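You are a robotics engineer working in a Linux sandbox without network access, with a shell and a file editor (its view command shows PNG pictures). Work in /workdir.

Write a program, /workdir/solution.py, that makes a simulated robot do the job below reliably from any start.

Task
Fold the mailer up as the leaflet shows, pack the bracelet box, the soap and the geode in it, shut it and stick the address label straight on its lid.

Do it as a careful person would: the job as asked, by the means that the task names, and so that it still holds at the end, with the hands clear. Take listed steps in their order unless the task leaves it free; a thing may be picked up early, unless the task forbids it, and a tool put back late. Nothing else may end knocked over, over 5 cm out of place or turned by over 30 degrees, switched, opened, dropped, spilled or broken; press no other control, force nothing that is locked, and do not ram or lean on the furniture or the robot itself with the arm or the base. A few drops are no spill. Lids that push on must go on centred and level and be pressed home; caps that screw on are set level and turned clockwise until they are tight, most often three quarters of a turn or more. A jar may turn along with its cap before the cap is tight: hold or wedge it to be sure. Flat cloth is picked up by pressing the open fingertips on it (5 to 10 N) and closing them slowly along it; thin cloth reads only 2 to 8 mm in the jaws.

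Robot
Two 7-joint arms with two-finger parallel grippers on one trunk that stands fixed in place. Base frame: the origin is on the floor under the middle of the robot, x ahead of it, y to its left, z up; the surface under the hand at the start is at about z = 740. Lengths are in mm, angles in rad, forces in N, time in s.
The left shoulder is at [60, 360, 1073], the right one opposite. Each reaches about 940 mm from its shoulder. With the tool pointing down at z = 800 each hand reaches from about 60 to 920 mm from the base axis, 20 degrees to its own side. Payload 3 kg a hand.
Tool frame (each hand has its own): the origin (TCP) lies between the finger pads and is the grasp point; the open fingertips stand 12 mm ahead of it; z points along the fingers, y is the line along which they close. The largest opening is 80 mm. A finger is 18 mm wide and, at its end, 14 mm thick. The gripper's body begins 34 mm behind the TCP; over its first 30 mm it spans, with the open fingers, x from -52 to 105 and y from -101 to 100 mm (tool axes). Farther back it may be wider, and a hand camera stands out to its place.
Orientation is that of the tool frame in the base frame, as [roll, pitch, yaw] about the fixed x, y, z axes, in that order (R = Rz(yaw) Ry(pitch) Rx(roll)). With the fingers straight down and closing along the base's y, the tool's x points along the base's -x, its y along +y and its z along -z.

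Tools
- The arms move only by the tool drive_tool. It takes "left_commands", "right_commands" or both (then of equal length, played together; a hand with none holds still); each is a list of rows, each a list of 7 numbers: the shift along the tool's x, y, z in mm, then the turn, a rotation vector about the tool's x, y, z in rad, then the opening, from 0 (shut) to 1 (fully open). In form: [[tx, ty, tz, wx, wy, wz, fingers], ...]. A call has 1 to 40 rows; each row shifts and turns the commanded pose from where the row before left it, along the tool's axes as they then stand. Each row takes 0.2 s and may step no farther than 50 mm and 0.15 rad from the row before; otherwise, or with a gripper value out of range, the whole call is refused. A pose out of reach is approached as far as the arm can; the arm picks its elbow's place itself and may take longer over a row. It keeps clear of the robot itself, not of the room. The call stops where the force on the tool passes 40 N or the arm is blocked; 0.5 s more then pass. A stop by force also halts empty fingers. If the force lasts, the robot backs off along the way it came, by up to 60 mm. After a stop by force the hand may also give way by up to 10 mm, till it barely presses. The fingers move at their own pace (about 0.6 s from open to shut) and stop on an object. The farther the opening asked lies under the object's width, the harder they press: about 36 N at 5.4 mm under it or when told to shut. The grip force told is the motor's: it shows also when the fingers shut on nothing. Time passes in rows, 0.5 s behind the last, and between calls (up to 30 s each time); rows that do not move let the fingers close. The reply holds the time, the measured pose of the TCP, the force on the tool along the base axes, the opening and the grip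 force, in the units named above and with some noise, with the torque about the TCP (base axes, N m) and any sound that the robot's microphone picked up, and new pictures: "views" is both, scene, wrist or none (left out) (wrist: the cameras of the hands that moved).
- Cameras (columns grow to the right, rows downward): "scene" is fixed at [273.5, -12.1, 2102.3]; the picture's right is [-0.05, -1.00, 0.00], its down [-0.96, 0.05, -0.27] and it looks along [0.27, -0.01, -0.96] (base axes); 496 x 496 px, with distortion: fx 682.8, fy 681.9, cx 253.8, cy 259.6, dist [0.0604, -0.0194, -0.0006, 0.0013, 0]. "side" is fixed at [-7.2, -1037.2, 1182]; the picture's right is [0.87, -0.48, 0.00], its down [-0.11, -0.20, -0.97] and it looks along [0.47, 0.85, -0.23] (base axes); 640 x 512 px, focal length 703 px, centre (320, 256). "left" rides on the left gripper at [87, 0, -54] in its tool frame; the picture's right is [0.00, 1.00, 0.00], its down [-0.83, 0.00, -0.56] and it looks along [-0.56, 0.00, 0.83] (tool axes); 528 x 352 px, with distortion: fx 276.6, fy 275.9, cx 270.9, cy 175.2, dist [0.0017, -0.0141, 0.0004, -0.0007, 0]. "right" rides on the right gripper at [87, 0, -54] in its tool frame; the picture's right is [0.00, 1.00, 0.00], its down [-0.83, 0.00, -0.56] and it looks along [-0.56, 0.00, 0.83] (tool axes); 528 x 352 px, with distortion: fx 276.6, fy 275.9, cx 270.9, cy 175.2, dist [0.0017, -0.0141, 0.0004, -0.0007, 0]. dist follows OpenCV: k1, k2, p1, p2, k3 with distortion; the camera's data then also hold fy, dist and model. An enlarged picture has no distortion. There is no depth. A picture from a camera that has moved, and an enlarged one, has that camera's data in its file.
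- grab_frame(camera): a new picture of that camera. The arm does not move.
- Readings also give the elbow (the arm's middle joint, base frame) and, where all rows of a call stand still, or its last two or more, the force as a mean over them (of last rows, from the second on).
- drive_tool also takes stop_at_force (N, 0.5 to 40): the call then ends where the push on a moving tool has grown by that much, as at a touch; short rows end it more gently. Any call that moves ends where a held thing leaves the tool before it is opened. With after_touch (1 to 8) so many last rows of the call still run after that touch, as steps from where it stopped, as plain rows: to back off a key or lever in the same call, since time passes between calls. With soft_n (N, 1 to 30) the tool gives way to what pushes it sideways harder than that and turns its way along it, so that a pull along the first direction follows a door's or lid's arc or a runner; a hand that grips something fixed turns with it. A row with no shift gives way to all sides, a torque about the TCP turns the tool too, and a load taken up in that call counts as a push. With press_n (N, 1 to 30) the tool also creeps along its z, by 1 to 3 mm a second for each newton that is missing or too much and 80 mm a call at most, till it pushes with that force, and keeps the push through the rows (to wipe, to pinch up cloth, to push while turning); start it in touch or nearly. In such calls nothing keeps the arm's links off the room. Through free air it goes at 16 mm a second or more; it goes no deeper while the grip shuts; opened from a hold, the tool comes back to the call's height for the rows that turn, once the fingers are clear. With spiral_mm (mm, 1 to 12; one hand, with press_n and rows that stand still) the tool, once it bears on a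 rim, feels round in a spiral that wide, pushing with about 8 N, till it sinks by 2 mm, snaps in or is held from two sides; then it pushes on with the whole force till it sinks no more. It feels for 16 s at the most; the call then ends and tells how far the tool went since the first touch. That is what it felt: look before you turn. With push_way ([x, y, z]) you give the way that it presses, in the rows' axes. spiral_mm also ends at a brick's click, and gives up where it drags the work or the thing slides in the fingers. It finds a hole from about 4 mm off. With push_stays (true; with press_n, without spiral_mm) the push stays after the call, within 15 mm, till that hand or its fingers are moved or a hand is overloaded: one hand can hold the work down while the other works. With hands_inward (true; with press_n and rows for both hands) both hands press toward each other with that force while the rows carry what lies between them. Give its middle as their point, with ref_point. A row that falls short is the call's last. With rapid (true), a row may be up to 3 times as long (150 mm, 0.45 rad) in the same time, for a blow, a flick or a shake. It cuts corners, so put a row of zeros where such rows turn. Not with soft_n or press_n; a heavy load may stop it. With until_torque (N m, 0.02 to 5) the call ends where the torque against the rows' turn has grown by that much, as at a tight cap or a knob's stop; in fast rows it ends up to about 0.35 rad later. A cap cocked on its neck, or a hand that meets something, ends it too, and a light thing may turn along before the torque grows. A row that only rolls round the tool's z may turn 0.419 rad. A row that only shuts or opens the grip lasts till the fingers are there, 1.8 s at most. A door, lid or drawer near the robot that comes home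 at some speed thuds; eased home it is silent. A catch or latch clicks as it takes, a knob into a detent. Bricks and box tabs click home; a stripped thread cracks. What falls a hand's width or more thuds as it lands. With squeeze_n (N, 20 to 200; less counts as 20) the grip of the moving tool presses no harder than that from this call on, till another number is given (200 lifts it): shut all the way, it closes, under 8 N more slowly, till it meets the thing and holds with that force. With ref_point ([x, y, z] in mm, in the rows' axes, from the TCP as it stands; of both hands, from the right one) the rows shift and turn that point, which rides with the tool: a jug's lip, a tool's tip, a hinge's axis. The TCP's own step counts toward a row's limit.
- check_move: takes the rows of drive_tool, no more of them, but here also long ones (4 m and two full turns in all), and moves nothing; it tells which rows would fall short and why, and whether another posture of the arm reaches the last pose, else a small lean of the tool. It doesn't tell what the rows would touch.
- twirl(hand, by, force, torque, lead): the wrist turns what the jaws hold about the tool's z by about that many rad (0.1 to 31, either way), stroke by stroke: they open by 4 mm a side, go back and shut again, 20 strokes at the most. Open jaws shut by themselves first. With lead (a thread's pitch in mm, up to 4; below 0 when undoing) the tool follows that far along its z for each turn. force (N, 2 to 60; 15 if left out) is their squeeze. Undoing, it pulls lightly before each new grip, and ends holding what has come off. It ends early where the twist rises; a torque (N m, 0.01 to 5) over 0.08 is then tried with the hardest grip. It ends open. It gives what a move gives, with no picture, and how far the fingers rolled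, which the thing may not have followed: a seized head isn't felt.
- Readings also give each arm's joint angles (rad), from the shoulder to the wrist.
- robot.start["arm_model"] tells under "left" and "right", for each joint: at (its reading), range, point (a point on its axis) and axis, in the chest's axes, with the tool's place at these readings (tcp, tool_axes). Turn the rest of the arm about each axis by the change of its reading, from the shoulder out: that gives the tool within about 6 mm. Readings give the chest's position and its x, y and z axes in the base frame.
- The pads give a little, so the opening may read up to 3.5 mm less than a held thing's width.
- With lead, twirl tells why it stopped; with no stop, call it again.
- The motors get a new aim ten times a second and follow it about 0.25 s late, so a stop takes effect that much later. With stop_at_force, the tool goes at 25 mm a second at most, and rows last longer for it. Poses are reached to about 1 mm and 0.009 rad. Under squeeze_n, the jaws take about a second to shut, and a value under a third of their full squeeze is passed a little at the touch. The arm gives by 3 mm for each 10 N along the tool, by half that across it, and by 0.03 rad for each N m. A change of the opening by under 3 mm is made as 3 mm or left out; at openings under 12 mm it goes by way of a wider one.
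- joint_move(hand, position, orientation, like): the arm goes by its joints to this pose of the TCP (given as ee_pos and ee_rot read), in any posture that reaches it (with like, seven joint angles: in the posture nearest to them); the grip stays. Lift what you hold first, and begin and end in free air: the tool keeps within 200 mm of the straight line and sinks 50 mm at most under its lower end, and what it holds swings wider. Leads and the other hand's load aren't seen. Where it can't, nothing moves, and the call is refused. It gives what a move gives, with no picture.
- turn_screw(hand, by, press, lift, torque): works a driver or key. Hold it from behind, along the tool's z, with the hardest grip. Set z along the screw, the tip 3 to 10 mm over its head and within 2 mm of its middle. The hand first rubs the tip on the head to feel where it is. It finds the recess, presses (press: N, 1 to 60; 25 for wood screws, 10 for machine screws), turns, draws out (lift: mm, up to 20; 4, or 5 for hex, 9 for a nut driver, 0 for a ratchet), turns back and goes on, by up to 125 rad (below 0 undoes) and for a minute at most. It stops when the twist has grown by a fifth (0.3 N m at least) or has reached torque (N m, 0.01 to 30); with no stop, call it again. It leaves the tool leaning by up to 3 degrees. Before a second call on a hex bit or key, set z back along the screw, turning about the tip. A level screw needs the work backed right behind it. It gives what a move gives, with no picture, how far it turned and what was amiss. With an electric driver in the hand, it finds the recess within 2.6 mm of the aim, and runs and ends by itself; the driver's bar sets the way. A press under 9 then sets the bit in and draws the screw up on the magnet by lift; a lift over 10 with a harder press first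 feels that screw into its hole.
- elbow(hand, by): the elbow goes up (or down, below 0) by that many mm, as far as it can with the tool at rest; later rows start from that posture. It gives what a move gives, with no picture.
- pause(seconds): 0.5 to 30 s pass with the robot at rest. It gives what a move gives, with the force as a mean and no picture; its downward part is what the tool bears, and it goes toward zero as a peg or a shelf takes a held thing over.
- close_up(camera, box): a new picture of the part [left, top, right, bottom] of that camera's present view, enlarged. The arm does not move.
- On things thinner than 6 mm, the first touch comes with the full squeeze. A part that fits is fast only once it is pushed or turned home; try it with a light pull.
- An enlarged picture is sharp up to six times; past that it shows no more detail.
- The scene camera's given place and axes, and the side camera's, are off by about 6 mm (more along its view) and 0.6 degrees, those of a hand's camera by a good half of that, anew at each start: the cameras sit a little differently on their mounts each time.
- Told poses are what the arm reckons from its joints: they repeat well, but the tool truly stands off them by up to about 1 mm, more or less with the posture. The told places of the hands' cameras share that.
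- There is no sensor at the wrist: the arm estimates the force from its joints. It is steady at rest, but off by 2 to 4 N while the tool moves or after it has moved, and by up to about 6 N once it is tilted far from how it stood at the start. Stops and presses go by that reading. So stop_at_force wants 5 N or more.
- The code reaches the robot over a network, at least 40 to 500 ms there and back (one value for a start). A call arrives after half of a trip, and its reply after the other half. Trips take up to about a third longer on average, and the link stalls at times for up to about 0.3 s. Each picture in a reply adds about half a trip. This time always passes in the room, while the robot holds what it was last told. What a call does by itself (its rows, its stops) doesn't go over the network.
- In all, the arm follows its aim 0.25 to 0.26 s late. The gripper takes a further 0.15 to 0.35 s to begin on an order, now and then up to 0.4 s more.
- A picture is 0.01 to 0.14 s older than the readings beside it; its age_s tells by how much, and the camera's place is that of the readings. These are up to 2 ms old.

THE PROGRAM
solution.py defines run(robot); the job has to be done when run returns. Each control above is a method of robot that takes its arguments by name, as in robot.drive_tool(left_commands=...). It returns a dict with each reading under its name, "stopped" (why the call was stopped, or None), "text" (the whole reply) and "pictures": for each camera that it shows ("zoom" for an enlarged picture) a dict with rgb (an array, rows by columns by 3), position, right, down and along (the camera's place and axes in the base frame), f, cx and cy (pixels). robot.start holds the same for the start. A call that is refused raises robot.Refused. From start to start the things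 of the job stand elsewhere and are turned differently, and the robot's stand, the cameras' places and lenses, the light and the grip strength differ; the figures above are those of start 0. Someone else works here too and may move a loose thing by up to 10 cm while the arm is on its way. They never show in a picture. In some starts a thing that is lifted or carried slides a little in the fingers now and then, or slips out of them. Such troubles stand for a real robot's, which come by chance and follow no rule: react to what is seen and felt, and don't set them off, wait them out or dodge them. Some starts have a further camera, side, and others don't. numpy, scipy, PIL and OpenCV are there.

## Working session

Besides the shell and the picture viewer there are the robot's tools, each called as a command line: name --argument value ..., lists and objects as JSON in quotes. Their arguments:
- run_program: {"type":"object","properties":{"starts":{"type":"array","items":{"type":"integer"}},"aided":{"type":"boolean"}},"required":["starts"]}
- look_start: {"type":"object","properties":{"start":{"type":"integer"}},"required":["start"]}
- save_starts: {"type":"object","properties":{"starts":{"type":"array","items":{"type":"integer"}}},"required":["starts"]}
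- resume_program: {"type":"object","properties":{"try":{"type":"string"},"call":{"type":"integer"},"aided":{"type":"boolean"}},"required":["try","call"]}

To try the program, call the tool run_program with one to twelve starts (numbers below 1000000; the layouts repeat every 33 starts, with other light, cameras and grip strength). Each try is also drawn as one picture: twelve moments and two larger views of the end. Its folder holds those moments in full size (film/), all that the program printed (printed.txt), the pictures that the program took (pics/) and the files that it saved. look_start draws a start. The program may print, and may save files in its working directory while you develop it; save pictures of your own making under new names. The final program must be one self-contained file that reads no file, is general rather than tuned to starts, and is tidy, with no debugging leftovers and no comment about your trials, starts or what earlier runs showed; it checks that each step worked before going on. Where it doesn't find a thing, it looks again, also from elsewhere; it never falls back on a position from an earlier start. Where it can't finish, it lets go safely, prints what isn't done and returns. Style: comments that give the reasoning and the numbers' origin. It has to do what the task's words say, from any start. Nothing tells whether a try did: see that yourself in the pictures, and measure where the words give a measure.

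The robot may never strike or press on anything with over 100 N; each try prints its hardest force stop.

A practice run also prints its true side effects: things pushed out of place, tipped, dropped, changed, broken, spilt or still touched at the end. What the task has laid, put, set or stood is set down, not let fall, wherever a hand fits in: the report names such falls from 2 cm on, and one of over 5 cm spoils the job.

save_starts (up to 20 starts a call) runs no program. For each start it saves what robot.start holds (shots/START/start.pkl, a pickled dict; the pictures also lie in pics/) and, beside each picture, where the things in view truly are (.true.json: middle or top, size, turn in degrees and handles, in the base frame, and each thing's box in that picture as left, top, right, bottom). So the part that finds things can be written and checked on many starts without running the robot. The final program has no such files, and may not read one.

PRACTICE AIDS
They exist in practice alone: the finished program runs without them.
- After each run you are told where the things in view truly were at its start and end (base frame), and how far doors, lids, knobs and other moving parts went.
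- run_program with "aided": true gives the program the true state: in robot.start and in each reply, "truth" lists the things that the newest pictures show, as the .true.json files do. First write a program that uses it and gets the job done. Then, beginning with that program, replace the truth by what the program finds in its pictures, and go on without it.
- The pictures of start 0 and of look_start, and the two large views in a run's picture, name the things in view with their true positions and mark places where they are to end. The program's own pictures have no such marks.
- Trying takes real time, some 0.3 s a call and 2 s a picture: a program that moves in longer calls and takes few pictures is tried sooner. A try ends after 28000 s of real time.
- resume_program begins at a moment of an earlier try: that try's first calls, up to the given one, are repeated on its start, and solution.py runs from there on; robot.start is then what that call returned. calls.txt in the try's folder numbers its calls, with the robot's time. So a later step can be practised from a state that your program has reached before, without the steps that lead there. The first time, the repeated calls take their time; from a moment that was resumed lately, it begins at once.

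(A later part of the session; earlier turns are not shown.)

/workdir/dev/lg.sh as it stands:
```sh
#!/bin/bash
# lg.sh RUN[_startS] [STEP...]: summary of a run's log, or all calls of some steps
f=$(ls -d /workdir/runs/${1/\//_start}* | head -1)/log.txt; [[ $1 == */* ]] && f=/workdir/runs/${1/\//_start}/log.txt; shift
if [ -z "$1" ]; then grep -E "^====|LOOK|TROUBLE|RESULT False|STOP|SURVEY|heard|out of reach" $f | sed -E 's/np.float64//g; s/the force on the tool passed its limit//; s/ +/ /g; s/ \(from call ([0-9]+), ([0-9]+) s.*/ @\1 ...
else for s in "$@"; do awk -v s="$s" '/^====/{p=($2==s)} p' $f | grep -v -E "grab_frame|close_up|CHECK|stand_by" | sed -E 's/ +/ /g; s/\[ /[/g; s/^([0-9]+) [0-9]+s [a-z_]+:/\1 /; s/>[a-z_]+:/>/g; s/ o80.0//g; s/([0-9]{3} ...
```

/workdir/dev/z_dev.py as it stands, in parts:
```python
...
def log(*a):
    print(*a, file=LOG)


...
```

```bash
cd /workdir && W=150 dev/lg.sh 103/49 11 | grep -v joint_move | sed -n 10,62p; echo; for r in 102 103; do for d in runs/${r}_start*; do echo -n "$(basename $d): "; awk '/^====/{p=($2==10||$2==11)} p' $d/log.txt | grep -E "roll_side:1873" | sed -E 's/.*\|([lr]) \[ *([0-9.]+) +(-?[0-9.]+) +([0-9.]+) *\] F\[ *(-?[0-9]+) +(-?[0-9]+) +(-?[0-9]+)\].*/\1\4(\7)/' | tr '\n' ' '; echo; done; done
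```

```text
463 1861>1831 move 2 |l [560 217 808.2] F[2 0 0] o38.2
464 1861>1834 move 12 |l [559 210 770.6] F[1 0 2] o38.0 e42
465 1862>1598 move 4 |r [525 45.8 816.8] F[1 -1 1] o0.0
466 1863 move 1 |l [559 218 769.5] F[1 -1 0] o26.0
467 1867 move 1 |l [561 224 770.8] F[2 -1 1] o9.4
468 1868 pause pause |l [560 224 770.8] F[0 -1 5] o9.4 e42 |r [525 45.9 816.8] F[1 0 1] o0.0 e96
469 1870 grip 1 |l [560 224 770.8] F[2 -1 2] o9.4
470 1871 land 1 |l [560 224 770.8] F[1 -1 0] o9.4
471 1871 land 10 |l [561 223 769.2] F[-1 2 26] o9.4 e41 heard: click, click
472 1872 grip 1 |l [561 223 769 ] F[0 0 -1] o13.5
473 1873 move 2 |l [561 222 767.7] F[2 -1 27] o13.5
474 1875 move 4 |l [560 223 769.7] F[0 1 -1] o13.5
475 1878 grip 1 |l [560 223 769.6] F[0 1 -1] o26.5
476 1867 move 1 |l [560 223 769.6] F[0 1 -1] o9.4
477 1868 pause pause |l [560 223 769.6] F[0 1 -1] o9.4 e40 |r [525 45.9 816.7] F[0 -2 1] o0.0 e96
478 1870 grip 1 |l [560 223 769.6] F[0 1 -1] o9.6
479 1871 land 1 |l [560 223 770.6] F[0 0 -1] o9.6
480 1871 land 10 |l [560 223 768.2] F[-2 0 26] o9.6 e41
481 1872 grip 1 |l [560 223 768 ] F[1 0 -1] o13.5
482 1873 move 2 |l [560 222 767.8] F[-3 1 27] o13.5
483 1875 move 4 |l [560 223 768.6] F[1 -1 -1] o13.5
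484 1878 grip 1 |l [560 223 768.6] F[1 -1 -1] o26.5
485 1867 move 1 |l [560 223 768.6] F[1 -1 -1] o9.4
486 1868 pause pause |l [560 223 768.6] F[1 -1 -1] o9.4 e40 |r [525 45.9 816.7] F[0 -1 0] o0.0 e96
487 1870 grip 1 |l [560 223 768.6] F[1 -1 -1] o9.4
488 1871 land 1 |l [560 223 769.6] F[1 -1 -1] o9.6
489 1871 land 10 |l [560 223 768 ] F[-2 2 26] o9.4 e40
490 1872 grip 1 |l [560 223 767.9] F[1 0 -1] o13.5
491 1873 move 2 |l [560 222 767.8] F[-2 2 29] o13.5
492 1875 move 4 |l [559 223 768.8] F[1 0 -1] o13.5
493 1878 grip 1 |l [560 222 768.9] F[2 0 0] o26.5
494 1867 move 1 |l [560 222 769 ] F[2 0 0] o9.4
495 1868 pause pause |l [560 222 769 ] F[2 0 0] o9.4 e41 |r [525 45.9 816.7] F[-1 -2 0] o0.0 e96
496 1870 grip 1 |l [560 222 768.9] F[2 0 0] o9.6
497 1871 land 1 |l [560 222 768.9] F[2 0 0] o9.6
498 1871 land 10 |l [560 222 768 ] F[-1 0 26] o9.4 e39
499 1872 grip 1 |l [560 222 768.1] F[1 -1 -1] o13.5
500 1873 move 2 |l [560 221 767.8] F[0 0 29] o13.5
501 1875 move 4 |l [560 222 768 ] F[-1 -1 -1] o13.5
502 1878 grip 1 |l [560 222 768.1] F[0 -1 -2] o26.5
503 1867 move 1 |l [560 222 768.1] F[0 -1 -2] o9.4
504 1868 pause pause |l [560 222 768.1] F[0 -1 -2] o9.4 e39 |r [525 45.9 816.7] F[-1 -1 0] o0.0 e96
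505 1870 grip 1 |l [560 222 768.1] F[0 -1 -2] o9.4
506 1871 land 1 |l [560 222 768.9] F[0 0 -2] o9.4
507 1871 land 10 |l [559 222 767.8] F[-1 1 26] o9.4 e39
508 1872 grip 1 |l [559 222 767.9] F[1 0 -1] o13.5
509 1873 move 2 |l [559 221 767.7] F[-4 2 31] o13.5
510 1875 move 4 |l [559 221 768 ] F[0 1 0] o13.5
511 1878 grip 1 |l [559 221 768 ] F[0 1 -1] o26.5
512 1879 grip 1 |l [559 221 768 ] F[1 1 -2] o79.6
513 1880 move 8 |l [559 221 844.2] F[0 0 -1] o79.6 e30
514 1881>1601>1598 move 1 |r [525 45.9 817.7] F[0 -1 -1] o0.0
515 1881>1602 move 3 |r [525 45.4 842.8] F[0 -1 0] o0.0

102_start12: r767.1(28) l766.6(26) l766.7(25) 
102_start14: r766.8(21) l766.8(33) 
102_start17: r766.8(24) l767.(25) 
102_start18: r767.(25) l766.8(27) 
102_start4: r766.7(23) l766.6(28) 
102_start6: r766.6(22) l766.5(32) 
102_start7: r766.8(23) l766.6(25) 
102_start9: r766.7(22) l766.3(27) 
103_start33: r766.5(25) l766.9(24) 
103_start34: r766.9(19) l766.6(29) 
103_start35: r767.6(25) r766.8(22) l766.(23) 
103_start36: r766.8(24) l766.5(26) 
103_start38: r766.6(23) l766.7(24) 
103_start41: r766.7(18) l766.7(23) 
103_start43: r766.7(26) l766.2(23) 
103_start44: r767.8(21) r767.6(1) l809.2(10) r767.(20) l766.8(26) 
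103_start46: r767.4(24) l766.7(27) 
103_start48: r766.7(24) l766.7(27) 
103_start49: r767.2(23) r766.9(24) l767.7(27) l767.8(27) l767.8(29) l767.8(29) l767.7(31) l767.8(30) l767.7(29) l767.7(29) l767.9(32) l767.9(33) l767.9(30) l767.9(32) l767.8(33) l767.8(34) l767.7(34) l767.9(30) l767.7(31) l767.8(35) l767.9(34) l767.9(34) 
103_start52: r766.5(22) l766.6(25) 
```

```bash
cd /workdir && cat > dev/homes.py <<'EOF'
import glob,re,sys
for d in sorted(glob.glob('/workdir/runs/*_start*')):
    n=int(d.split('/')[-1][:3])
    if n<int(sys.argv[1]): continue
    try: L=open(d+'/log.txt').read().split('\n')
    except: continue
    out=[];step=''
    for i,l in enumerate(L):
        if l.startswith('===='):
            step=l
            if 'roll' in l or 'seat' in l or 'press' in l: out.append('|')
        if 'roll the' in step:
            if 'heard' in l: out.append('c'*l.count('click'))
            m=re.search(r'roll_side:\d+ move [23] \|([lr]) \[ *[\d.]+ +-?[\d.]+ +([\d.]+) *\] F\[ *-?\d+ +-?\d+ +(-?\d+)\] o1[34]',l)
            if m and int(m[3])>8: out.append('%.1f'%(float(m[2])-766.5))
            if 'RESULT False' in l or 'TROUBLE' in l:
                k=re.findall(r' [lr]t=(\d+)',L[i-1]); out.append('X%s'%k)
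        m=re.search(r'press_side:\d+ land (\d+) \|([lr]) \[ *[\d.]+ +-?[\d.]+ +([\d.]+) *\] F\[ *-?\d+ +-?\d+ +(-?\d+)\]',l)
        if m and int(m[4])>8: out.append('P%s%.1f'%(m[2],float(m[3])-813.9))
        if 'press_side' in l and 'heard' in l: out.append('c')
    if len(out)>3: print(d.split('/')[-1].replace('_start','/'),' '.join(out)[:170])
EOF
python3 dev/homes.py 83
```

```text
083/11 | cc 0.1 | X[] cc 0.2 | Pr0.1 Pl-0.3
083/18 | cc 0.2 | cc 0.4 | Pr-0.1 Pl0.0
083/4 | cc 1.0 | cc 0.1 | Pr0.5 Pl-0.2
085/0 | X['10', '42'] X[] X[]
085/14 | cc 0.3 | cc 0.2 | Pr0.2 Pl-0.3
085/9 | X[] cc 0.2 | cc 0.5 | Pr0.1 Pl-0.1
086/1 | cc -0.3 X['11', '10'] -0.1 X['12', '10'] -0.5 X['14', '10']
087/0 | X[] cc -0.1 | cc 0.7 | Pr-0.4 Pl0.3
087/1 | cc -0.4 | cc 0.2 | Pr-0.3 Pl-0.5
087/2 | cc 0.5 | cc 0.0 | Pr0.4 Pl-0.3
087/3 | X[] X[] X[]
087/5 | cc 0.8 | cc -0.2 | Pr0.4 Pl-0.6
092/0 | cc -0.1 | cc 0.8 | Pr-0.2 Pl0.4
092/7 | cc 0.5 | cc 0.3 | Pr0.4 Pl0.1
095/10 | cc 0.1 | cc -0.1 | Pr-0.3 Pl-0.4
095/12 | X[] cc 0.4 | X[] cc X[] X[]
095/13 | cc 0.1 | cc 0.5 | Pr-0.1 Pl0.2
095/15 | X[] 2.5 2.4 cc 0.4 | cc 0.0 | Pr0.3 Pl-0.1
095/3 | X[] cc -0.1 | cc 0.1 | Pr-0.5 Pl-0.3
095/5 | cc 0.7 | cc -0.3 | Pr0.3 Pl-0.7
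095/8 | X[] cc 0.2 | X[] X['12', '90'] cc 0.3 | Pr15.8 Pl0.2 Pr14.6 Pr8.5 Pr17.0 Pl-0.9
096/4 | cc 0.5 | cc 0.2 | Pr0.3 Pl-0.7
098/11 | cc 0.3 | cc 0.3 | Pr0.2 Pl0.0
098/12 | cc 0.6 | cc 0.2 | Pr0.0 Pl-0.1
098/16 | cc 0.0 | cc 0.1 | Pr0.0 Pl-0.2
098/17 | cc 0.4 | cc 0.3 | Pr-0.2 Pl0.3
098/19 | cc 0.4 X['10', '47'] 0.6 | cc 0.4 | Pr0.3 Pl0.1
098/6 | X['11', '8'] cc 0.1 | cc 0.0 | Pr0.0 Pl-0.5
098/8 | cc 0.0 | cc 0.4 | Pr0.1 Pl-0.1
102/12 | cc 0.6 | cc 0.1 X['47', '90'] 0.2 | Pr0.0 Pl-0.3
102/14 | cc 0.3 | cc 0.3 | Pr0.1 Pl-0.4
102/17 | cc 0.3 | cc 0.5 | Pr0.2 Pl0.3
102/18 | cc 0.5 | cc 0.3 | Pr0.0 Pl0.1
102/4 | cc 0.2 | cc 0.1 | Pr0.2 Pl-0.4
102/6 | cc 0.1 | cc 0.0 | Pr0.2 Pl-0.2
102/7 | cc 0.3 | cc 0.1 | Pr0.2 Pl-0.2
102/9 | cc | cc -0.2 | Pr0.4 Pl-0.6
103/33 | cc 0.0 | cc 0.4 | Pr-0.1 Pl0.2
103/34 | cc 0.4 | cc 0.1 | Pr0.3 Pl0.0
103/35 | cc 1.1 X['9', '47'] 0.3 | cc -0.5 | Pr0.3 Pl-0.4
103/36 | cc 0.3 | cc 0.0 | Pr0.0 Pl-0.3
103/38 | cc 0.1 | cc 0.2 | Pr-0.1 Pl-0.2
103/41 | cc 0.2 | cc 0.2 | Pr0.4 Pl-0.4
103/43 | cc 0.2 | cc -0.3 | Pr-0.2 Pl-0.7
103/44 | cc 1.3 | cc 0.3 | Pr0.2 Pl-0.3
103/46 | cc 0.9 | cc 0.2 | Pr0.3 Pl-0.1
103/48 | cc 0.2 | cc 0.2 | Pr-0.2 Pl-0.2
103/49 | cc 0.7 X['9', '47'] 0.4 | cc 1.2 1.3 1.3 1.3 1.2 X['90', '90'] 1.3 1.2 1.2 1.4 1.4 X['90', '90'] 1.4 1.4 1.3 1.3 1.2 X['90', '90'] 1.4 1.2 1.3 1.4 1.4 X['90', '90']
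103/52 | cc 0.0 | cc 0.1 | Pr-0.1 Pl0.2
```

```bash
cd /workdir && cat dev/build.py | head -50; grep -n "TRACE" dev/z_dev.py; sed -n 1,135p src/e_steps.py
```

```text
"""build.py [final] | [run=NNN step=K] [last=K] [tries=N] [trace=a,b]"""
import sys,glob,pickle,base64
src=''.join(open(f).read()+'\n' for f in sorted(glob.glob('/workdir/src/[a-f]_*.py')))
import re
src=re.sub(r'\n{4,}','\n\n\n',src).rstrip()+'\n'
if 'final' not in sys.argv:
    a=dict(x.split('=') for x in sys.argv[1:])
    state,first='',0
    if 'run' in a:
        d="/workdir/runs/"+a["run"].replace("/","_start") if "/" in a["run"] else glob.glob("/workdir/runs/"+a["run"]+"_*")[0]
        raw=open(f"{d}/state_{a['step']}.pkl",'rb').read(); first=pickle.loads(raw)['call']; state=base64.b64encode(raw).decode()
        print('resume',d.split('/')[-1],first)
    src+=f"\nFIRST_CALL={first}\nSHIFT={a.get('shift',0)}\nLAST_STEP={a.get('last',99)}\nMAX_TRIES={a.get('tries',9)}\nTRACE={[t for t in a.get('trace','').split(',') if t]}\nSPLIT={[t for t in a.get('split','').split(',') if t]}\nSTATE={state!r}\nARM_MODEL={pickle.load(open('/workdir/shots/0/start.pkl','rb'))['arm_model']!r}\n"+open('/workdir/dev/z_dev.py').read()+('\n'+open('/workdir/dev/'+a['exp']+'.py').read() if 'exp' in a else '')
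compile(src,'solution.py','exec')
open('/workdir/solution.py','w').write(src)
77:            if TRACE and any(k in where for k in TRACE) and hands:
135:    global SPY, STATE, FIRST_CALL, TRACE, SPLIT, LAST_STEP
138:        STATE, FIRST_CALL, TRACE, SPLIT, LAST_STEP = '', 0, [], [], 99
# ---------------------------------------------------------------- the job

# Where each good is set down (u, v), how high the fingertips then are, and whether it is held across its length.
# The knuckles must stay 3 mm off the side walls, the hand's body over them, and the fingers over the bracelet box.
PACKING = {'bracelet box': (-24., 3., 20.5, False), 'soap': (22., 28., 25., True), 'geode': (25., -18., 25., True)}
PACKING_LEAN = 12.                      # toward the robot, so that the hand stays off the open lid
SIDE_VIEW = (105, 46, 420)
LOW_VIEW = (90, 32, 330)                # shows a lid that stands ajar
ROLLING_ELBOWS = 100.                   # the hands work farther apart on the side walls than on the others
TOUCH = 8.                              # N, twice the error of the force reading in motion
GOODS_GRIP = 20.                        # N, the least there is: the bracelet box is a light carton


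class Job:
    """The steps of the leaflet.

    A crease springs back to about 0.6 of the angle it was held at for five seconds, so whatever is to stand
    square is folded to 140 degrees or more. The box weighs little and follows any finger that slides on it,
    so one hand holds it while the other folds, or the two push against each other."""

    def __init__(self, robot):
        self.robot = robot
        self.room = Room()
        self.arms = Arms(robot, self.room)
        self.cameras = {name: Camera(name) for name in ('scene', *HANDS)}
        self.overview = self.places = self.in_use = self.skew = None
        self.others = []                # what the mailer's state would be if the last moves have failed
        self.carried = None             # the good in the left hand and its pose in the tool frame
        self.loose = set()              # the creases whose angles are followed in the pictures
        self.creased = set()            # the ears that have been overfolded for the full time

    # ------------------------------------------------------------ looking

    def frame(self):
        return frame_of(self.room.mailer)

    def angle(self, name):
        return self.room.mailer.get(name, 0.)

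    def is_at(self, place, distance, turn):
        x, y, yaw = (self.room.mailer[key] - value for key, value in self.places[place].items())
        return np.hypot(x, y) < distance and abs(wrap(yaw)) < turn

    def expect(self, changes):
        """Notes what a move should have done. The next look weighs that against the state before it."""
        self.others = self.others or [self.room.mailer]
        self.room.mailer = {**self.room.mailer, **changes}
        self.loose |= set(changes) & set(PANELS)

    def view(self, camera, around=None):
        """A new picture; for the scene camera, of the 700 mm around a place if one is given."""
        if around is None:
            picture = self.robot.grab_frame(camera=camera)['pictures'][camera]
        else:
            pixel, depth = self.overview.project(around)
            size = np.array(self.overview.shape[::-1]) - 1
            half = min(350 * self.overview.focal[0] / depth, size.min() / 2)
            pixel = np.clip(pixel, half, size - half)
            picture = self.robot.close_up(camera=camera, box=[int(c) for c in (*pixel - half, *pixel + half)])['pictures']['zoom']
        return View(picture, self.cameras[camera], np.vstack([self.arms.balls(hand, False) for hand in HANDS]))

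    def stand_by(self, **places):
        """Takes hands to where their cameras see the mailer: bearing on the hand's own side, elevation, distance."""
        target = middle_of(self.room.mailer) * [1, 1, 0] + [0, 0, TABLE + 45]
        self.arms.travel({hand: camera_pose(hand, target, OUTWARD[hand] * turn, *rest) for hand, (turn, *rest) in places.items()},
                         {hand: 80. for hand in places if self.arms.load[hand] is None})
        for hand in places:
            self.arms.straighten(hand)

    def look(self, hands=HANDS, held=False, also=None):
        """Measures the mailer anew. Where the other hand holds it, only its folds can have changed."""
        spread = {name: 3. if name.endswith('top') else 12. for name in sorted(self.loose)}     # a wall's top is too narrow to see
        spread.update({} if held else {'x': 12., 'y': 12., 'yaw': 5.})
        more = []
        if also:
            self.stand_by(**dict.fromkeys(hands, also))
            more = [self.view(hand) for hand in hands]
        for place in (SIDE_VIEW, (125, 52, 420), (85, 56, 420)):
            self.stand_by(**dict.fromkeys(hands, place))
            views = [self.view('scene', middle_of(self.room.mailer))] + [self.view(hand) for hand in hands] + more
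            guesses = [self.room.mailer] + self.others
            if not self.loose:
                guesses += filter(None, [find_blank(views)])
            state = follow(views, guesses, spread)
            if state:
                self.room.mailer, self.others = state, []
                return views
        raise Trouble('the mailer is not seen as it should be')

    def scan(self):
        """Pictures of the whole table, each set from elsewhere than the last."""
        for x, y, turn in ((430, 330, 180), (420, 180, 200), (520, 470, 150), (600, 260, 180)):
            self.arms.travel({hand: tip([x, OUTWARD[hand] * y, TABLE + 320], down(OUTWARD[hand] * turn)) for hand in HANDS},
                             dict.fromkeys(HANDS, 80.))
            yield [self.view(camera) for camera in self.cameras]

    def note_good(self, name, views):
        place = spot_good(views, name)
        if place is not None:
            seen = [frame for frame in (measure_good(view, name, place) for view in views[::-1]) if frame is not None]
            self.room.goods[name] = seen[0] if seen else flat(*place, 0)
        return place is not None

    def survey(self, attempt):
        """Finds everything, and corrects the cameras' places on the flat blank, seen from several sides."""
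        room, cameras = self.room, list(self.cameras.values())
        spread = {'x': 20., 'y': 20., 'yaw': 5.}
        for views in self.scan():
            self.overview = views[0]
            blank = find_blank(views)
            if blank:
                break
        else:
            raise Trouble('the mailer is not found')
        room.mailer = fit_edges(views, blank, spread, cameras)[0]
        far, aside, near, behind = (90, 38, 470), (70, 45, 430), (140, 58, 230), (180, 66, 420)
        for left, right in ((behind, far), (near, aside), (far, behind), (aside, near), (SIDE_VIEW, SIDE_VIEW)):
            self.stand_by(left=left, right=right)
            views += [self.view(hand) for hand in HANDS]
        views.append(self.view('scene'))
        room.mailer = fit_edges(views, room.mailer, spread, cameras)[0]
        if min(agreement([view], room.mailer) for view in views[3:]) < .85:
            raise Trouble('the mailer moved while it was being measured')
        scans = self.scan()
        while True:
            labels = [label for label in map(find_label, views) if label is not None]
            if all([self.note_good(name, views) for name in GOODS]) and labels:
                break
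            more = next(scans, None)
            if more is None:
                raise Trouble('not all of the goods and the label are found')
            views += more
        room.label = max(labels, key=lambda a: sum(np.linalg.norm((a - b)[:2, 3]) < 25 for b in labels))      # most views agree on it
        room.chart(views)
        self.places = work_places(room)
```

```bash
cd /workdir && sed -n 790,875p src/e_steps.py; cat src/f_run.py; sed -n 60,90p dev/z_dev.py; W=140 dev/lg.sh 103/49 10 | grep -v joint_move | sed -n 13,34p; python3 dev/build.py run=103/49 step=10 last=10 tries=1 trace=roll_side
```

```text
        arms.move({'right': at(52)}, 6)
        arms.load['right'] = None
        arms.move({'right': [at(height) for height in (47, 42, 36, 30, 24, 18)]}, 2.5)
        pin = self.on_lid('left', *(LABEL_PLACE + [-32, 20 * sin(self.skew)]))
        arms.move({'left': [raised(self.on_lid('left', -72), 12), raised(pin, 12)]}, 8)
        arms.land({'left': pin}, 5)
        arms.move({'right': at(20)}, 2, {'right': 13.})
        arms.move({'right': at(20, 30)}, 1.5)
        arms.move({'right': at(55, 60)})
        self.let_go('left')
        return True

    def smooth_label(self, attempt):
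        """Wipes the label down from its fixed end, in lanes as wide as the closed fingers."""
        arms = self.arms
        self.look()
        self.hold('left', self.on_lid('left', -72), 8, 0.)
        for v in LABEL_PLACE[1] + np.array([0, -13, 13]):
            start, end = (self.on_lid('right', LABEL_PLACE[0] + u, v) for u in (-41, 47))
            arms.travel({'right': raised(start, 15)}, {'right': 0.})
            higher = arms.feel({'right': start})['right']
            arms.move({'right': raised(end, higher - 2.5)}, 5)
            arms.move({'right': raised(end, 15)}, 5)
        self.let_go('left')
        label = self.label_on_lid(self.look(also=LOW_VIEW))
        return self.is_shut() and label is not None and abs(bearing(label[:, 0])) < 5

    # ------------------------------------------------------------ the order of the steps

    def steps(self):
        """What is to be done, at which work place, how, and in how many tries at most."""
        return [
            ('find the things', None, self.survey, 3),
            ('clear the ground', None, self.clear_ground, 6),
            ('slide the blank into place', None, self.slide_blank, 6),
            ('fold the front wall', 'walls', self.fold_front, 5),
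            ('raise the end of the lid', 'walls', self.curl_tuck, 5),
            ('fold the back wall', 'walls', self.fold_back, 4),
            ('turn the box', None, lambda attempt: self.move_box('sides'), 3),
            ('fold the right ears', 'sides', lambda attempt: self.fold_ears(1), 4),
            ('fold the left ears', 'sides', lambda attempt: self.fold_ears(-1), 4),
            ('raise the side flaps', 'sides', self.raise_flaps, 5),
            ('roll the right wall', 'sides', lambda attempt: self.roll_side(1), 4),
            ('roll the left wall', 'sides', lambda attempt: self.roll_side(-1), 4),
            ('press the side walls home', None, self.seat_sides, 3),
            ('draw the box to the middle', None, lambda attempt: self.move_box('lid'), 3),
            *((f'pack the {name}', 'lid', lambda attempt, name=name: self.pack(name), 5) for name in PACKING),
            ('fold the tuck flap', 'lid', self.fold_tuck, 4),
            ('fold the left wing', 'lid', lambda attempt: self.fold_wing(-1), 3),
            ('fold the right wing', 'lid', lambda attempt: self.fold_wing(1), 3),
            ('lower the lid', None, self.lower_lid, 3),
            ('shut the lid', None, self.shut_lid, 4),
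            ('peel the label off', None, self.peel_label, 4),
            ('lay the label on the lid', None, self.lay_label, 2),
            ('smooth the label down', None, self.smooth_label, 2)]

    def recover(self):
        """Gets the hands clear, puts down what is carried and finds the mailer again."""
        arms = self.arms
        if self.carried and self.has_slipped():
            arms.load['left'] = self.carried = None
        arms.withdraw()
        if self.carried:
            self.park()
        if self.places:
            self.look()

    def attempt(self, what, place, step, tries):
        for attempt in range(tries):
            try:
                if self.carried or self.others:         # the last recovery was cut short
                    self.recover()
                if place and not self.is_at(place, 35, 12):
                    self.slide_blank(attempt) if self.angle('front') < 45 else self.move_box(place)
                if step(attempt):
                    return True
                print(f'{what}: not right yet')
            except (Trouble, self.robot.Refused) as trouble:
                print(f'{what}: {trouble}')
                try:
                    self.recover()
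                except (Trouble, self.robot.Refused) as further:
                    print(f'{what}: {further}')
        return False
def run(robot):
    job = Job(robot)
    steps = job.steps()
    for index, step in enumerate(steps):
        if not job.attempt(*step):
            with suppress(Trouble, robot.Refused):
                job.recover()
            print('Not done:', ', '.join(what for what, *_ in steps[index:]))
            return
    print('Done: the mailer is folded, packed, shut and labelled.')
            self.take(r)
            self.t = r.get('time', self.t)
            if name == 'check_move':
                if 'fall short' in r['text']:
                    log(self.n, where, 'CHECK', r['text'][:230].replace('\n', ' / '))
                return r
            if name in ('grab_frame', 'close_up'):
                self.pics += 1
                log(self.n, name, kw['camera'], 'pic', self.pics)
                return r
            self.moved = self.n
            hands = [h for h in HANDS if h + '_commands' in kw or kw.get('hand') == h]
            rows = max([len(kw[h + '_commands']) for h in hands if h + '_commands' in kw] or [0])
            heard = [l[:260] for l in r['text'].splitlines() if not l.startswith(('stops so far', 'time', 'left_', 'right_', 'chest', 'left joints', 'right joints', 'stopped'))]
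            log(self.n, f'{self.t:.0f}s', where, *via, rows or name, *[
                f"|{h[0]} {np.array(r[h + '_ee_pos'])} F{np.rint(r[h + '_force']).astype(int)} o{r[h + '_opening']:.1f}" + (f" e{(np.array(r[h + '_elbow'][:2]) - SHOULDER[h]) @ unit(bearing(r[h + '_ee_pos'][:2] - SHOULDER[h]) + 90 * OUTWARD[h]):.0f}" + ('f' if r[h + '_joint angles'][1] < 0 else '') + (' WRIST' if abs(r[h + '_joint angles'][4]) > 1.7 and r[h + '_joint angles'][5] < -.1 else '') if rows > 5 or not rows else '') for h in (HANDS if SPLIT else hands or HANDS)],
                *heard, *(['STOP', r['stopped'][:90]] if r['stopped'] else []))
            if TRACE and any(k in where for k in TRACE) and hands:
                self.n += 1
                self.pics += 1
                self.take(self._r.grab_frame(camera=opposite(hands[0]) if 'ear' in where else 'scene'))
                log(self.n, '      true', fmt(self.state()) if 'label' not in where else [self.truth.get('address label', {}).get(k) for k in ('centre', 'yaw', 'tilt')] + [r['right_grip_force']])
            return r
        return call


def fmt(st, other=None):
    if st is None:
        return '-'
    return ' '.join(f"{SHORT.get(k, k)}={v:.0f}" + (f"({wrap(v - other[k]):+.1f})" if other and k in other and abs(wrap(v - other[k])) > (.9 if k in ('x', 'y', 'yaw') else 2.5) else '')
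                    for k, v in st.items() if abs(v) > .6 or k in ('x', 'y', 'yaw') or other and abs(other.get(k, 0)) > 2.5)
375 1861>1831 move 2 |r [542 41.6 806.4] F[1 0 2] o50.7
376 1861>1831 move 2 |r [542 45.5 808 ] F[1 -2 1] o38.2
377 1861>1834 move 12 |r [542 51.9 770.7] F[1 0 3] o37.7 e29
378 1862>1598 move 3 |l [551 221 809.1] F[-2 2 6] o44.2
379 1863 move 1 |r [543 45.4 769.4] F[0 2 0] o28.3
380 1867 move 1 |r [543 40.8 771.5] F[-2 -3 2] o9.1 STOP stopped in row 1 (left hand): the force on the tool passed its limit at 40 N (the r
381 1867 move 5 |l [552 220 810.3] F[4 0 12] o43.4
382 1867 move 1 |r [543 41.2 771.4] F[3 -2 3] o9.4
383 1868 pause pause |l [552 221 810.2] F[3 1 12] o43.4 e97 |r [542 41.1 771.4] F[2 -2 3] o9.4 e29
384 1870 grip 1 |r [542 41.1 771.4] F[0 -3 4] o9.4
385 1871 land 1 |r [542 41.1 771.4] F[1 -2 2] o9.4
386 1871 land 10 |r [542 41.1 770.9] F[-2 -4 27] o9.4 e29 heard: click, click
387 1872 grip 1 |r [543 41.7 770.8] F[-1 0 1] o13.5
388 1873 move 2 |r [542 41.9 767.2] F[2 1 23] o13.5
389 1875 move 4 |r [541 40.4 769.3] F[-1 0 1] o13.5
390 1879 grip 1 |r [541 40.4 770.1] F[-1 0 1] o80.1
391 1880 move 8 |r [541 39.9 846.8] F[0 -1 0] o80.1 e27
392 1881>1601>1598 move 2 |l [550 221 810.9] F[1 1 2] o43.7
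393 1881>1602 move 3 |l [549 221 835 ] F[2 0 -2] o43.4
 LOOK x=553 y=132(+1.5) yaw=-92 F=91 B=86 L=-22 T=15 lbe=84 lfe=85 lo=25 lt=9 li=-1 rbe=83 rfe=85(-4.6) ro=90 rt=47(-42.0) ri=58(-32.0) [2.0
 RESULT False
407 1852>1802>1591 travel 13 |l [558 226 836.2] F[0 0 -1] o48.6 e26
resume 103_start49 354
```

resume_program --try "103_start49" --call 354 --aided true

```text
start 49: the program ran to its end; ended at 719 s after 88 calls; force stops 1, the hardest at 40 N; side effects: none; picture: runs/104_start49/film.png
truly, at the start (base frame, mm): mailer middle [584.0, 39.0, 742.0], turned -124.0 degrees; bracelet box middle [544.0, 339.0, 749.0], turned -46.0 degrees; mailer inside top [587.0, 37.0, 743.0], turned -124.0 degrees; soap middle [570.0, 454.0, 749.0], turned -175.0 degrees; geode middle [770.0, 258.0, 749.0], turned 174.0 degrees; address label middle [648.0, -287.0, 815.0], turned -83.0 degrees; mailer right wall top middle [498.0, -90.0, 742.0], turned to -0.0 degrees (shut 90.0, open 0.0); mailer right outer wall middle [516.0, -63.0, 742.0], turned to -0.0 degrees (shut 90.0, open 0.0); mailer right inner wall middle [481.0, -116.0, 742.0], turned to -0.0 degrees (shut 90.0, open 0.0); mailer right front ear middle [453.0, -10.0, 742.0], turned to -0.0 degrees (shut 90.0, open 0.0); mailer right back ear middle [589.0, -101.0, 742.0], turned to -0.0 degrees (shut 90.0, open 0.0); mailer front wall middle [515.0, 85.0, 742.0], turned to -0.0 degrees (shut 90.0, open 0.0); mailer back wall middle [653.0, -7.0, 742.0], turned to -0.0 degrees (shut 90.0, open 0.0); mailer right lid wing middle [665.0, -138.0, 742.0], turned to -0.0 degrees (shut 90.0, open 0.0); mailer lid middle [721.0, -52.0, 742.0], turned to 0.0 degrees (shut 90.0, open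 0.0); mailer left front ear middle [579.0, 179.0, 742.0], turned to -0.0 degrees (shut 90.0, open 0.0)
truly, at the end (base frame, mm): mailer middle [555.0, 132.0, 741.0], turned -92.0 degrees; bracelet box middle [753.0, 456.0, 749.0], turned -90.0 degrees; mailer inside top [559.0, 132.0, 743.0], turned -92.0 degrees; soap middle [635.0, 462.0, 749.0], turned 180.0 degrees; geode middle [785.0, 325.0, 749.0], turned 172.0 degrees; address label middle [648.0, -287.0, 815.0], turned -83.0 degrees; mailer right lid wing middle [631.0, 26.0, 847.0], turned to 0.0 degrees (shut 90.0, open 0.0); mailer tuck flap middle [664.0, 128.0, 918.0], turned to 15.9 degrees (shut 90.0, open 0.0); mailer left lid wing middle [640.0, 232.0, 847.0], turned to -1.5 degrees (shut 90.0, open 0.0); mailer right wall top middle [551.0, 42.0, 800.0], turned to 89.7 degrees (shut 90.0, open 0.0); mailer left inner wall middle [562.0, 308.0, 784.0], turned to 1.2 degrees (shut 90.0, open 0.0); mailer lid middle [635.0, 129.0, 846.0], turned to -23.9 degrees (shut 90.0, open 0.0); mailer right outer wall middle [551.0, 39.0, 771.0], turned to 89.5 degrees (shut 90.0, open 0.0); mailer right front ear middle [520.0, 44.0, 770.0], turned to 89.4 degrees (shut 90.0, open 0.0); mailer right inner wall middle [551.0, 46.0, 771.0], turned to 89.6 degrees (shut 90.0, open 0.0); mailer left wall top middle [561.0, 282.0, 767.0], turned to 7.9 degrees (shut 90.0, open 0.0)
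truly, parts that move: mailer right wall top turns from 90 (shut) to 0 (open) degrees: -0 at the start, -0.3 to 98.9 on the way, 89.7 at the end; mailer right outer wall turns from 90 (shut) to 0 (open) degrees: -0 at the start, -0 to 90.4 on the way, 89.5 at the end; mailer right inner wall turns from 90 (shut) to 0 (open) degrees: -0 at the start, -0 to 108.8 on the way, 89.6 at the end; mailer right front ear turns from 90 (shut) to 0 (open) degrees: -0 at the start, -8 to 142.1 on the way, 89.4 at the end; mailer right back ear turns from 90 (shut) to 0 (open) degrees: -0 at the start, -0.7 to 140.9 on the way, 89.4 at the end; mailer front wall turns from 90 (shut) to 0 (open) degrees: -0 at the start, -0 to 138.7 on the way, 90.6 at the end; mailer back wall turns from 90 (shut) to 0 (open) degrees: -0 at the start, -0 to 134.6 on the way, 90 at the end; mailer right lid wing turns from 90 (shut) to 0 (open) degrees: -0 at the start, -0 to -0 on the way, 0 at the end
442 calls, 718 s, real 123 s
```

```bash
cd /workdir; W=130 dev/lg.sh 104/49 10 | grep -v joint_move | sed -E 's/L=-?[0-9]+ T=[0-9]+ //; s/lbe=.*rbe/rbe/' | tail -36
```

```text
401 true x=550 y=128 yaw=-90 rbe=90 rfe=90 ro=90 rt=99 ri=48
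402 1863 move 1 |r [542 45.3 770.1] F[0 2 2] o28.1
403 true x=551 y=128 yaw=-90 rbe=90 rfe=90 ro=90 rt=98 ri=61
404 1867 move 1 |r [543 41.5 772.2] F[-1 -3 4] o9.1 STOP stopped in row 1 (left hand): the force on the tool passed its limit at 4
405 true x=552 y=131 yaw=-91 rbe=90 rfe=90 ro=90 rt=71 ri=109
406 1867 move 5 |l [555 221 810.5] F[3 0 10] o44.2
407 true x=552 y=132 yaw=-91 rbe=90 rfe=90 ro=90 rt=72 ri=109
408 1867 move 1 |r [543 42. 772.2] F[4 2 6] o9.1
409 true x=552 y=132 yaw=-91 rbe=90 rfe=90 ro=90 rt=72 ri=108
410 1868 pause pause |l [554 221 810.5] F[2 0 11] o44.2 e98 |r [543 42. 772.2] F[4 2 5] o9.1 e33
411 1870 grip 1 |r [543 41.9 772.2] F[4 2 5] o9.4
412 true x=552 y=132 yaw=-91 rbe=90 rfe=90 ro=90 rt=72 ri=108
413 1871 land 1 |r [542 42. 772.3] F[4 3 4] o9.4
414 true x=552 y=132 yaw=-91 rbe=90 rfe=90 ro=90 rt=72 ri=108
415 1871 land 10 |r [542 42.2 771.1] F[0 -1 28] o9.4 e31 heard: click, click
416 true x=552 y=132 yaw=-91 rbe=90 rfe=90 ro=90 rt=80 ri=100
417 1872 grip 1 |r [542 42. 771.2] F[0 0 1] o13.5
418 true x=552 y=132 yaw=-91 rbe=89 rfe=89 ro=90 rt=81 ri=98
419 1873 move 2 |r [542 42.3 767.1] F[-1 0 23] o13.5
420 true x=552 y=132 yaw=-91 rbe=90 rfe=90 ro=90 rt=90 ri=90
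421 1875 move 4 |r [541 40.8 769.2] F[0 1 1] o13.5
422 true x=552 y=132 yaw=-91 rbe=89 rfe=89 ro=90 rt=90 ri=90
423 1879 grip 1 |r [541 40.5 769.7] F[0 0 2] o80.1
424 true x=552 y=131 yaw=-91 rbe=89 rfe=89 ro=90 rt=90 ri=90
425 1880 move 8 |r [541 40.1 845.6] F[1 -2 -1] o80.1 e29
426 true x=552 y=131 yaw=-91 rbe=89 rfe=89 ro=90 rt=90 ri=90
427 1881>1601>1598 move 2 |l [553 220 811.3] F[0 1 4] o44.2
428 true x=552 y=131 yaw=-91 rbe=89 rfe=89 ro=90 rt=90 ri=90
429 1881>1602 move 3 |l [553 221 834.8] F[0 0 -2] o44.5
430 true x=555 y=132 yaw=-92 rbe=89 rfe=89 ro=90 rt=90 ri=90
433 true x=555 y=132 yaw=-92 lw=-2 lt=8 li=1 rfe=89 ro=90 rt=90 ri=90
435 true x=555 y=132 yaw=-92 lw=-2 lt=8 li=1 rfe=89 ro=90 rt=90 ri=90
437 true x=555 y=132 yaw=-92 lw=-2 lt=8 li=1 rfe=89 ro=90 rt=90 ri=90
439 true x=555 y=132 yaw=-92 lw=-2 lt=8 li=1 rfe=89 ro=90 rt=90 ri=90
 LOOK x=555 y=133(+1.5) yaw=-92 F=90 B=86 rbe=83 rfe=84(-5.0) ro=89 rt=90 ri=90 [2.4s 0.99]
 RESULT True
```

```bash
cd /workdir; W=165 dev/lg.sh 103/43 16 | grep -v "joint_move" | sed -E 's/lbe=.*\[/[/' | head -70; sed -n '/def grasp_of\|def grasps\|def take/,/def slide_blank/p' src/e_steps.py | head -130
```

```text
==== 16 pack the geode (from call 500, 1050 s, real 982 s)
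504 1532>1447 travel 40 |l [803 280 892.3] F[-1 0 1] o79.6 e50
505 1532>1447 travel 1 |l [803 280 882.1] F[-1 0 1] o79.6
 GOOD geode (array([806.3, 277 ]), -90) ([805.0, 278.0, 749.0], -82.0, 0)
508 1532>1459 travel 23 |l [806 279 795.7] F[1 1 -1] o79.6 e54
509 1532>1460 move 7 |l [806 278 760.8] F[2 0 1] o79.6 e54
510 1532>1461 grip 1 |l [806 278 761.1] F[1 1 1] o55.1
511 1532>1468 move 5 |l [806 279 811 ] F[-2 0 -1] o55.1
 LOOK x=540(+2.9) y=31 yaw=-89 F=90 B=90 L=-22 T=18 [0.1s 0.98]
517 1537 travel 40 |l [805 287 851.6] F[-1 1 -1] o42.1 e55 STOP stopped in row 4 (left hand): the held thing left the tool; the commanded pose is now the 
 TROUBLE the thing slipped out of the fingers
518 2124 withdraw pause |l [805 287 851.9] F[-1 1 -1] o0.0 e55 |r [506 -158 1047.9] F[0 2 -1] o79.6 e3f
519 2124 withdraw 11 |l [806 297 906.1] F[-1 0 0] o0.0 e53
521 2126>1495 travel 40 |l [797 310 800.8] F[0 1 1] o0.0 e-12
522 2124 withdraw pause |l [797 310 800.7] F[0 1 2] o0.0 e-12 |r [506 -158 1047.9] F[0 2 -1] o79.6 e3f
 LOOK x=540(+2.8) y=30 yaw=-89 F=90 B=90 L=-22 T=18 [0.2s 0.98]
532 1528>1434>1366 travel 13 |l [429 331 1071.4] F[0 0 0] o80.1 e-26f |r [429 -330 1070.5] F[2 2 -1] o79.6 e-5f
 GOOD geode None ([801.0, 281.0, 749.0], -71.0, 0)
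537 1532>1447 travel 17 |l [799 283 880.4] F[-1 0 0] o80.1 e37
 GOOD geode (array([800.3, 282.2]), -90) ([801.0, 281.0, 749.0], -71.0, 0)
540 1532>1459 travel 8 |l [800 284 795.9] F[0 1 0] o80.1 e38
541 1532>1460 move 8 |l [800 284 761.5] F[0 0 1] o80.1 e39
542 1532>1461 grip 1 |l [800 284 760.5] F[0 1 0] o54.3
543 1532>1468 move 5 |l [800 284 811.4] F[0 1 0] o54.3
 LOOK x=540(+2.8) y=31 yaw=-89 F=90 B=90 L=-22 T=18 [0.1s 0.98]
549 1537 travel 40 |l [673 230 927.7] F[0 0 0] o45.2 e12 heard: thud STOP stopped in row 18 (left hand): the held thing left the tool; the commanded pose is now the
 TROUBLE the thing slipped out of the fingers
550 2124 withdraw pause |l [673 230 927.8] F[1 0 1] o0.0 e12 |r [509 -159 1049 ] F[-1 2 -1] o79.6 e3f
552 2126>1495 travel 21 |l [672 370 801 ] F[-1 2 0] o0.0 e-23
553 2124 withdraw pause |l [672 370 800.8] F[0 2 0] o0.0 e-23 |r [509 -159 1049 ] F[-1 2 -1] o79.6 e3f
 LOOK x=540(+2.9) y=30 yaw=-89 F=90 B=90 L=-22 T=18 [0.2s 0.98]
562 1528>1434>1366 travel 13 |l [431 330 1071.4] F[-1 0 1] o80.1 e-38f |r [429 -329 1072.6] F[1 1 0] o79.6 e-6f
 GOOD geode None ([678.0, 269.0, 749.0], -21.0, 0)
567 1532>1447 travel 13 |l [674 269 880.7] F[-1 1 0] o80.1 e27
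 GOOD geode (array([675.8, 269 ]), -44) ([678.0, 269.0, 749.0], -21.0, 0)
570 1532>1447 travel 22 |l [674 271 880.8] F[0 0 0] o80.1 e69
 GOOD geode (array([676.8, 268 ]), -42) ([678.0, 269.0, 749.0], -21.0, 0)
573 1532>1459 travel 8 |l [675 269 796.4] F[-1 1 0] o80.1 e74
574 1532>1460 move 8 |l [675 270 760.9] F[0 2 2] o80.1 e74
575 1532>1461 grip 1 |l [675 270 760.9] F[0 2 1] o54.1
576 1532>1468 move 5 |l [675 270 811.1] F[0 0 0] o54.1
 LOOK x=540(+2.8) y=31 yaw=-89 F=90 B=90 L=-22 T=19 [0.1s 0.98]
582 1537 travel 32 |l [516 6.3 847.8] F[-1 0 -1] o54.1 e58
583 1538>1478 move 16 |l [519 3.9 777.6] F[0 2 0] o54.1 e60
584 1538>1483 grip 1 |l [519 3.9 777.4] F[0 2 0] o61.9
585 1538>1484 move 8 |l [519 4.6 848.4] F[-1 1 -1] o61.9 e55
587 1546 travel 8 |l [546 4.9 952.1] F[-2 2 0] o80.1 e60
 GOOD geode (array([523.4, 5.8]), 6) ([522.0, 5.0, 752.0], 22.0, 0)
 RESULT True
    def grasp_of(self, name, good, packing):
        """The pose and opening with the most room around the fingers."""
        lengthwise = packing and PACKING[name][3]
        arm = good[:2, 3] - SHOULDER['left']
        lean = ramp(np.linalg.norm(arm), 770, 0, 815, 8, 900, 28)       # leaning back gains reach
        options = []
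        for camera in bearing(good[:, int(lengthwise)]) + np.array([90, 270]):
            R = down(camera, camera, PACKING_LEAN) if packing and not self.in_box(good) else down(camera, bearing(-arm), lean)
            P = tip([*good[:2, 3], TABLE + (17.5 if self.in_box(good) else 9)], R)
            for spare in (22, 12):
                opening = min(80., GOODS[name][lengthwise] + spare)
                balls = balls_at(P, opening)
                gap = (np.minimum(self.room.goods_gaps(balls[:, :3], name), self.room.fixed_gaps(balls[:, :3])) - balls[:, 3]).min()
                options.append((min(gap, 6) + spare / 10 - max(abs(wrap(camera - 170)) - 80, 0), P, opening))
        return max(options, key=lambda option: option[0])[1:]

    def in_box(self, good):
        u, v = (np.linalg.inv(self.frame()) @ good)[:2, 3]
        return self.angle('front') > 45 and abs(u) < 85 and abs(v) < 53

    def seek_good(self, name):
        for views in self.scan():
            if self.note_good(name, views):
                return
        raise Trouble(f'the {name} is not found')

    def take(self, name, packing):
        """Picks a good up with the left hand, looking at it again from just above, as it may have been moved."""
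        room, arms = self.room, self.arms
        if name not in room.goods:
            self.seek_good(name)
        for height in (120, 120, 150, 100, 170):
            thought = room.goods[name]
            grasp, opening = self.grasp_of(name, thought, packing)
            arms.travel({'left': raised(grasp, height + 60 * self.in_box(thought))}, {'left': 80.})
            good = measure_good(self.view('left'), name, thought[:2, 3])
            if good is None:
                self.seek_good(name)
                continue
            room.goods[name] = good
            if np.linalg.norm(good[:2, 3] - thought[:2, 3]) < 15 and abs(wrap(bearing(good[:, 0]) - bearing(thought[:, 0]), -90, 180)) < 35:
                break
        else:
            raise Trouble(f'the {name} is not seen well enough to be taken')
        grasp, opening = self.grasp_of(name, good, packing)
        del room.goods[name]
        arms.travel({'left': raised(grasp, 70 if self.in_box(good) else 35)}, {'left': opening})
        arms.move({'left': grasp}, 5, stop_at_force=TOUCH)
        arms.grip('left', 0., squeeze_n=GOODS_GRIP)
        if not GOODS[name][0] - 8 < arms.opening('left') < GOODS[name][1] + 8:
            arms.grip('left', opening)
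            raise Trouble(f'the {name} is not in the jaws')
        held = np.linalg.inv(grasp) @ good
        self.carried = name, held
        arms.load['left'] = np.c_[apply(held, [[0, s * (GOODS[name][1] / 2 - 22), 14] for s in SIDE]), [28, 28]]
        arms.move({'left': raised(grasp, 75 if self.in_box(good) else 50)})

    def put(self, path, early):
        """Brings the carried good down along the path, or till it touches, and opens the jaws just enough.

        A good that has slid down in the fingers touches sooner. More than `early` mm sooner, it has met something else."""
        arms, above = self.arms, self.arms.aim['left'][2, 3]
        if self.has_slipped():
            raise Trouble(f'the {self.carried[0]} slipped out of the fingers')
        try:
            arms.move({'left': path}, 5, stop_at_force=TOUCH)
        except Knock:
            if arms.pose('left')[2, 3] > path[-1][2, 3] + early:
                raise
        arms.load['left'] = self.carried = None
        arms.grip('left', arms.opening('left') + 8)
        arms.move({'left': raised(arms.aim['left'], above - arms.aim['left'][2, 3])})

    def has_slipped(self):
        return self.arms.opening('left') < GOODS[self.carried[0]][0] - 8

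    def park(self):
        """Sets the carried good down out of the way, turned so that the hand can take it again with its camera toward the robot."""
        (name, held), arms = self.carried, self.arms
        spot = parking_place(self.room, name, arms.pose('left')[:2, 3], self.in_use)
        yaws = (0, 180) if PACKING[name][3] else (90, -90)
        place = min((flat(*spot, yaw) for yaw in yaws), key=lambda frame: (frame @ np.linalg.inv(held))[:2, 0] @ unit(-45))
        arms.travel({'left': raised(place @ np.linalg.inv(held), 40)})
        self.put([raised(place @ np.linalg.inv(held), 1)], 25)
        self.room.goods[name] = place

    def clear_ground(self, attempt):
        """Moves the goods that lie on the blank, in the way of the folding or at the end of the arm's reach."""
        room = self.room
        self.in_use = ground_in_use(room, plan_slides(room, room.mailer, self.places['walls'], False), self.places)
        for name in sorted(GOODS, key=lambda name: -room.goods[name][1, 3] if name in room.goods else -1e4):
            if name not in room.goods:
                self.seek_good(name)
            place = room.goods[name][:2, 3]
            cell = tuple(np.rint((place - room.GRID[0, 0, :2]) / room.CELL).astype(int))
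            if self.in_use[cell] < np.hypot(*GOODS[name][:2]) / 2 + 12 or np.linalg.norm(place - SHOULDER['left']) > 765:
                self.take(name, False)
                self.park()
        self.look()
        return True

    def lies_well(self, name, good):
        """Whether a good is in the box and clear of where the lid's wings and tuck flap come down."""
        short, long, _ = GOODS[name]
        outline = [[short / 2 * cos(a), long / 2 * sin(a), 0] for a in range(0, 360, 15)] if name == 'geode' else [
            [s * short / 2, t * long / 2, 0] for s in SIDE for t in SIDE]
        u, v, _ = apply(np.linalg.inv(self.frame()) @ good, outline).T
        return np.abs(u).max() < 81 and v.min() > -50 and v.max() < 60

    def pack(self, name):
        """The bracelet box goes on the left, the soap behind on the right and the geode in front of it."""
        room, arms = self.room, self.arms
        u, v, z, lengthwise = PACKING[name]
        self.stand_by(right=SIDE_VIEW)
        if name not in room.goods:
            self.seek_good(name)
        if self.lies_well(name, room.goods[name]):
            del room.goods[name]
            return True
        self.take(name, True)
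        self.look(['right'])
        M = self.frame()
        # Each comes down 4 mm nearer the front than it is to lie, clear of the wall or good behind it.
        path = [M @ tip([u, v - back, z], down(-90, -90, PACKING_LEAN)) for back in (4 * lengthwise, 0)]
        arms.travel({'left': raised(path[0], 70)})
        self.put(path, 13)              # the soap, the lowest of the goods, is 18 mm high
        if name == 'bracelet box':
            # With a finger on its left it could not be set near the wall, so it is pushed there.
            beside, there = (M @ tip([middle + GOODS[name][0] / 2 + 14, v, 17.5], down(-90)) for middle in (u + 7, -45))
            arms.travel({'left': raised(beside, 60)}, {'left': 0.})
```

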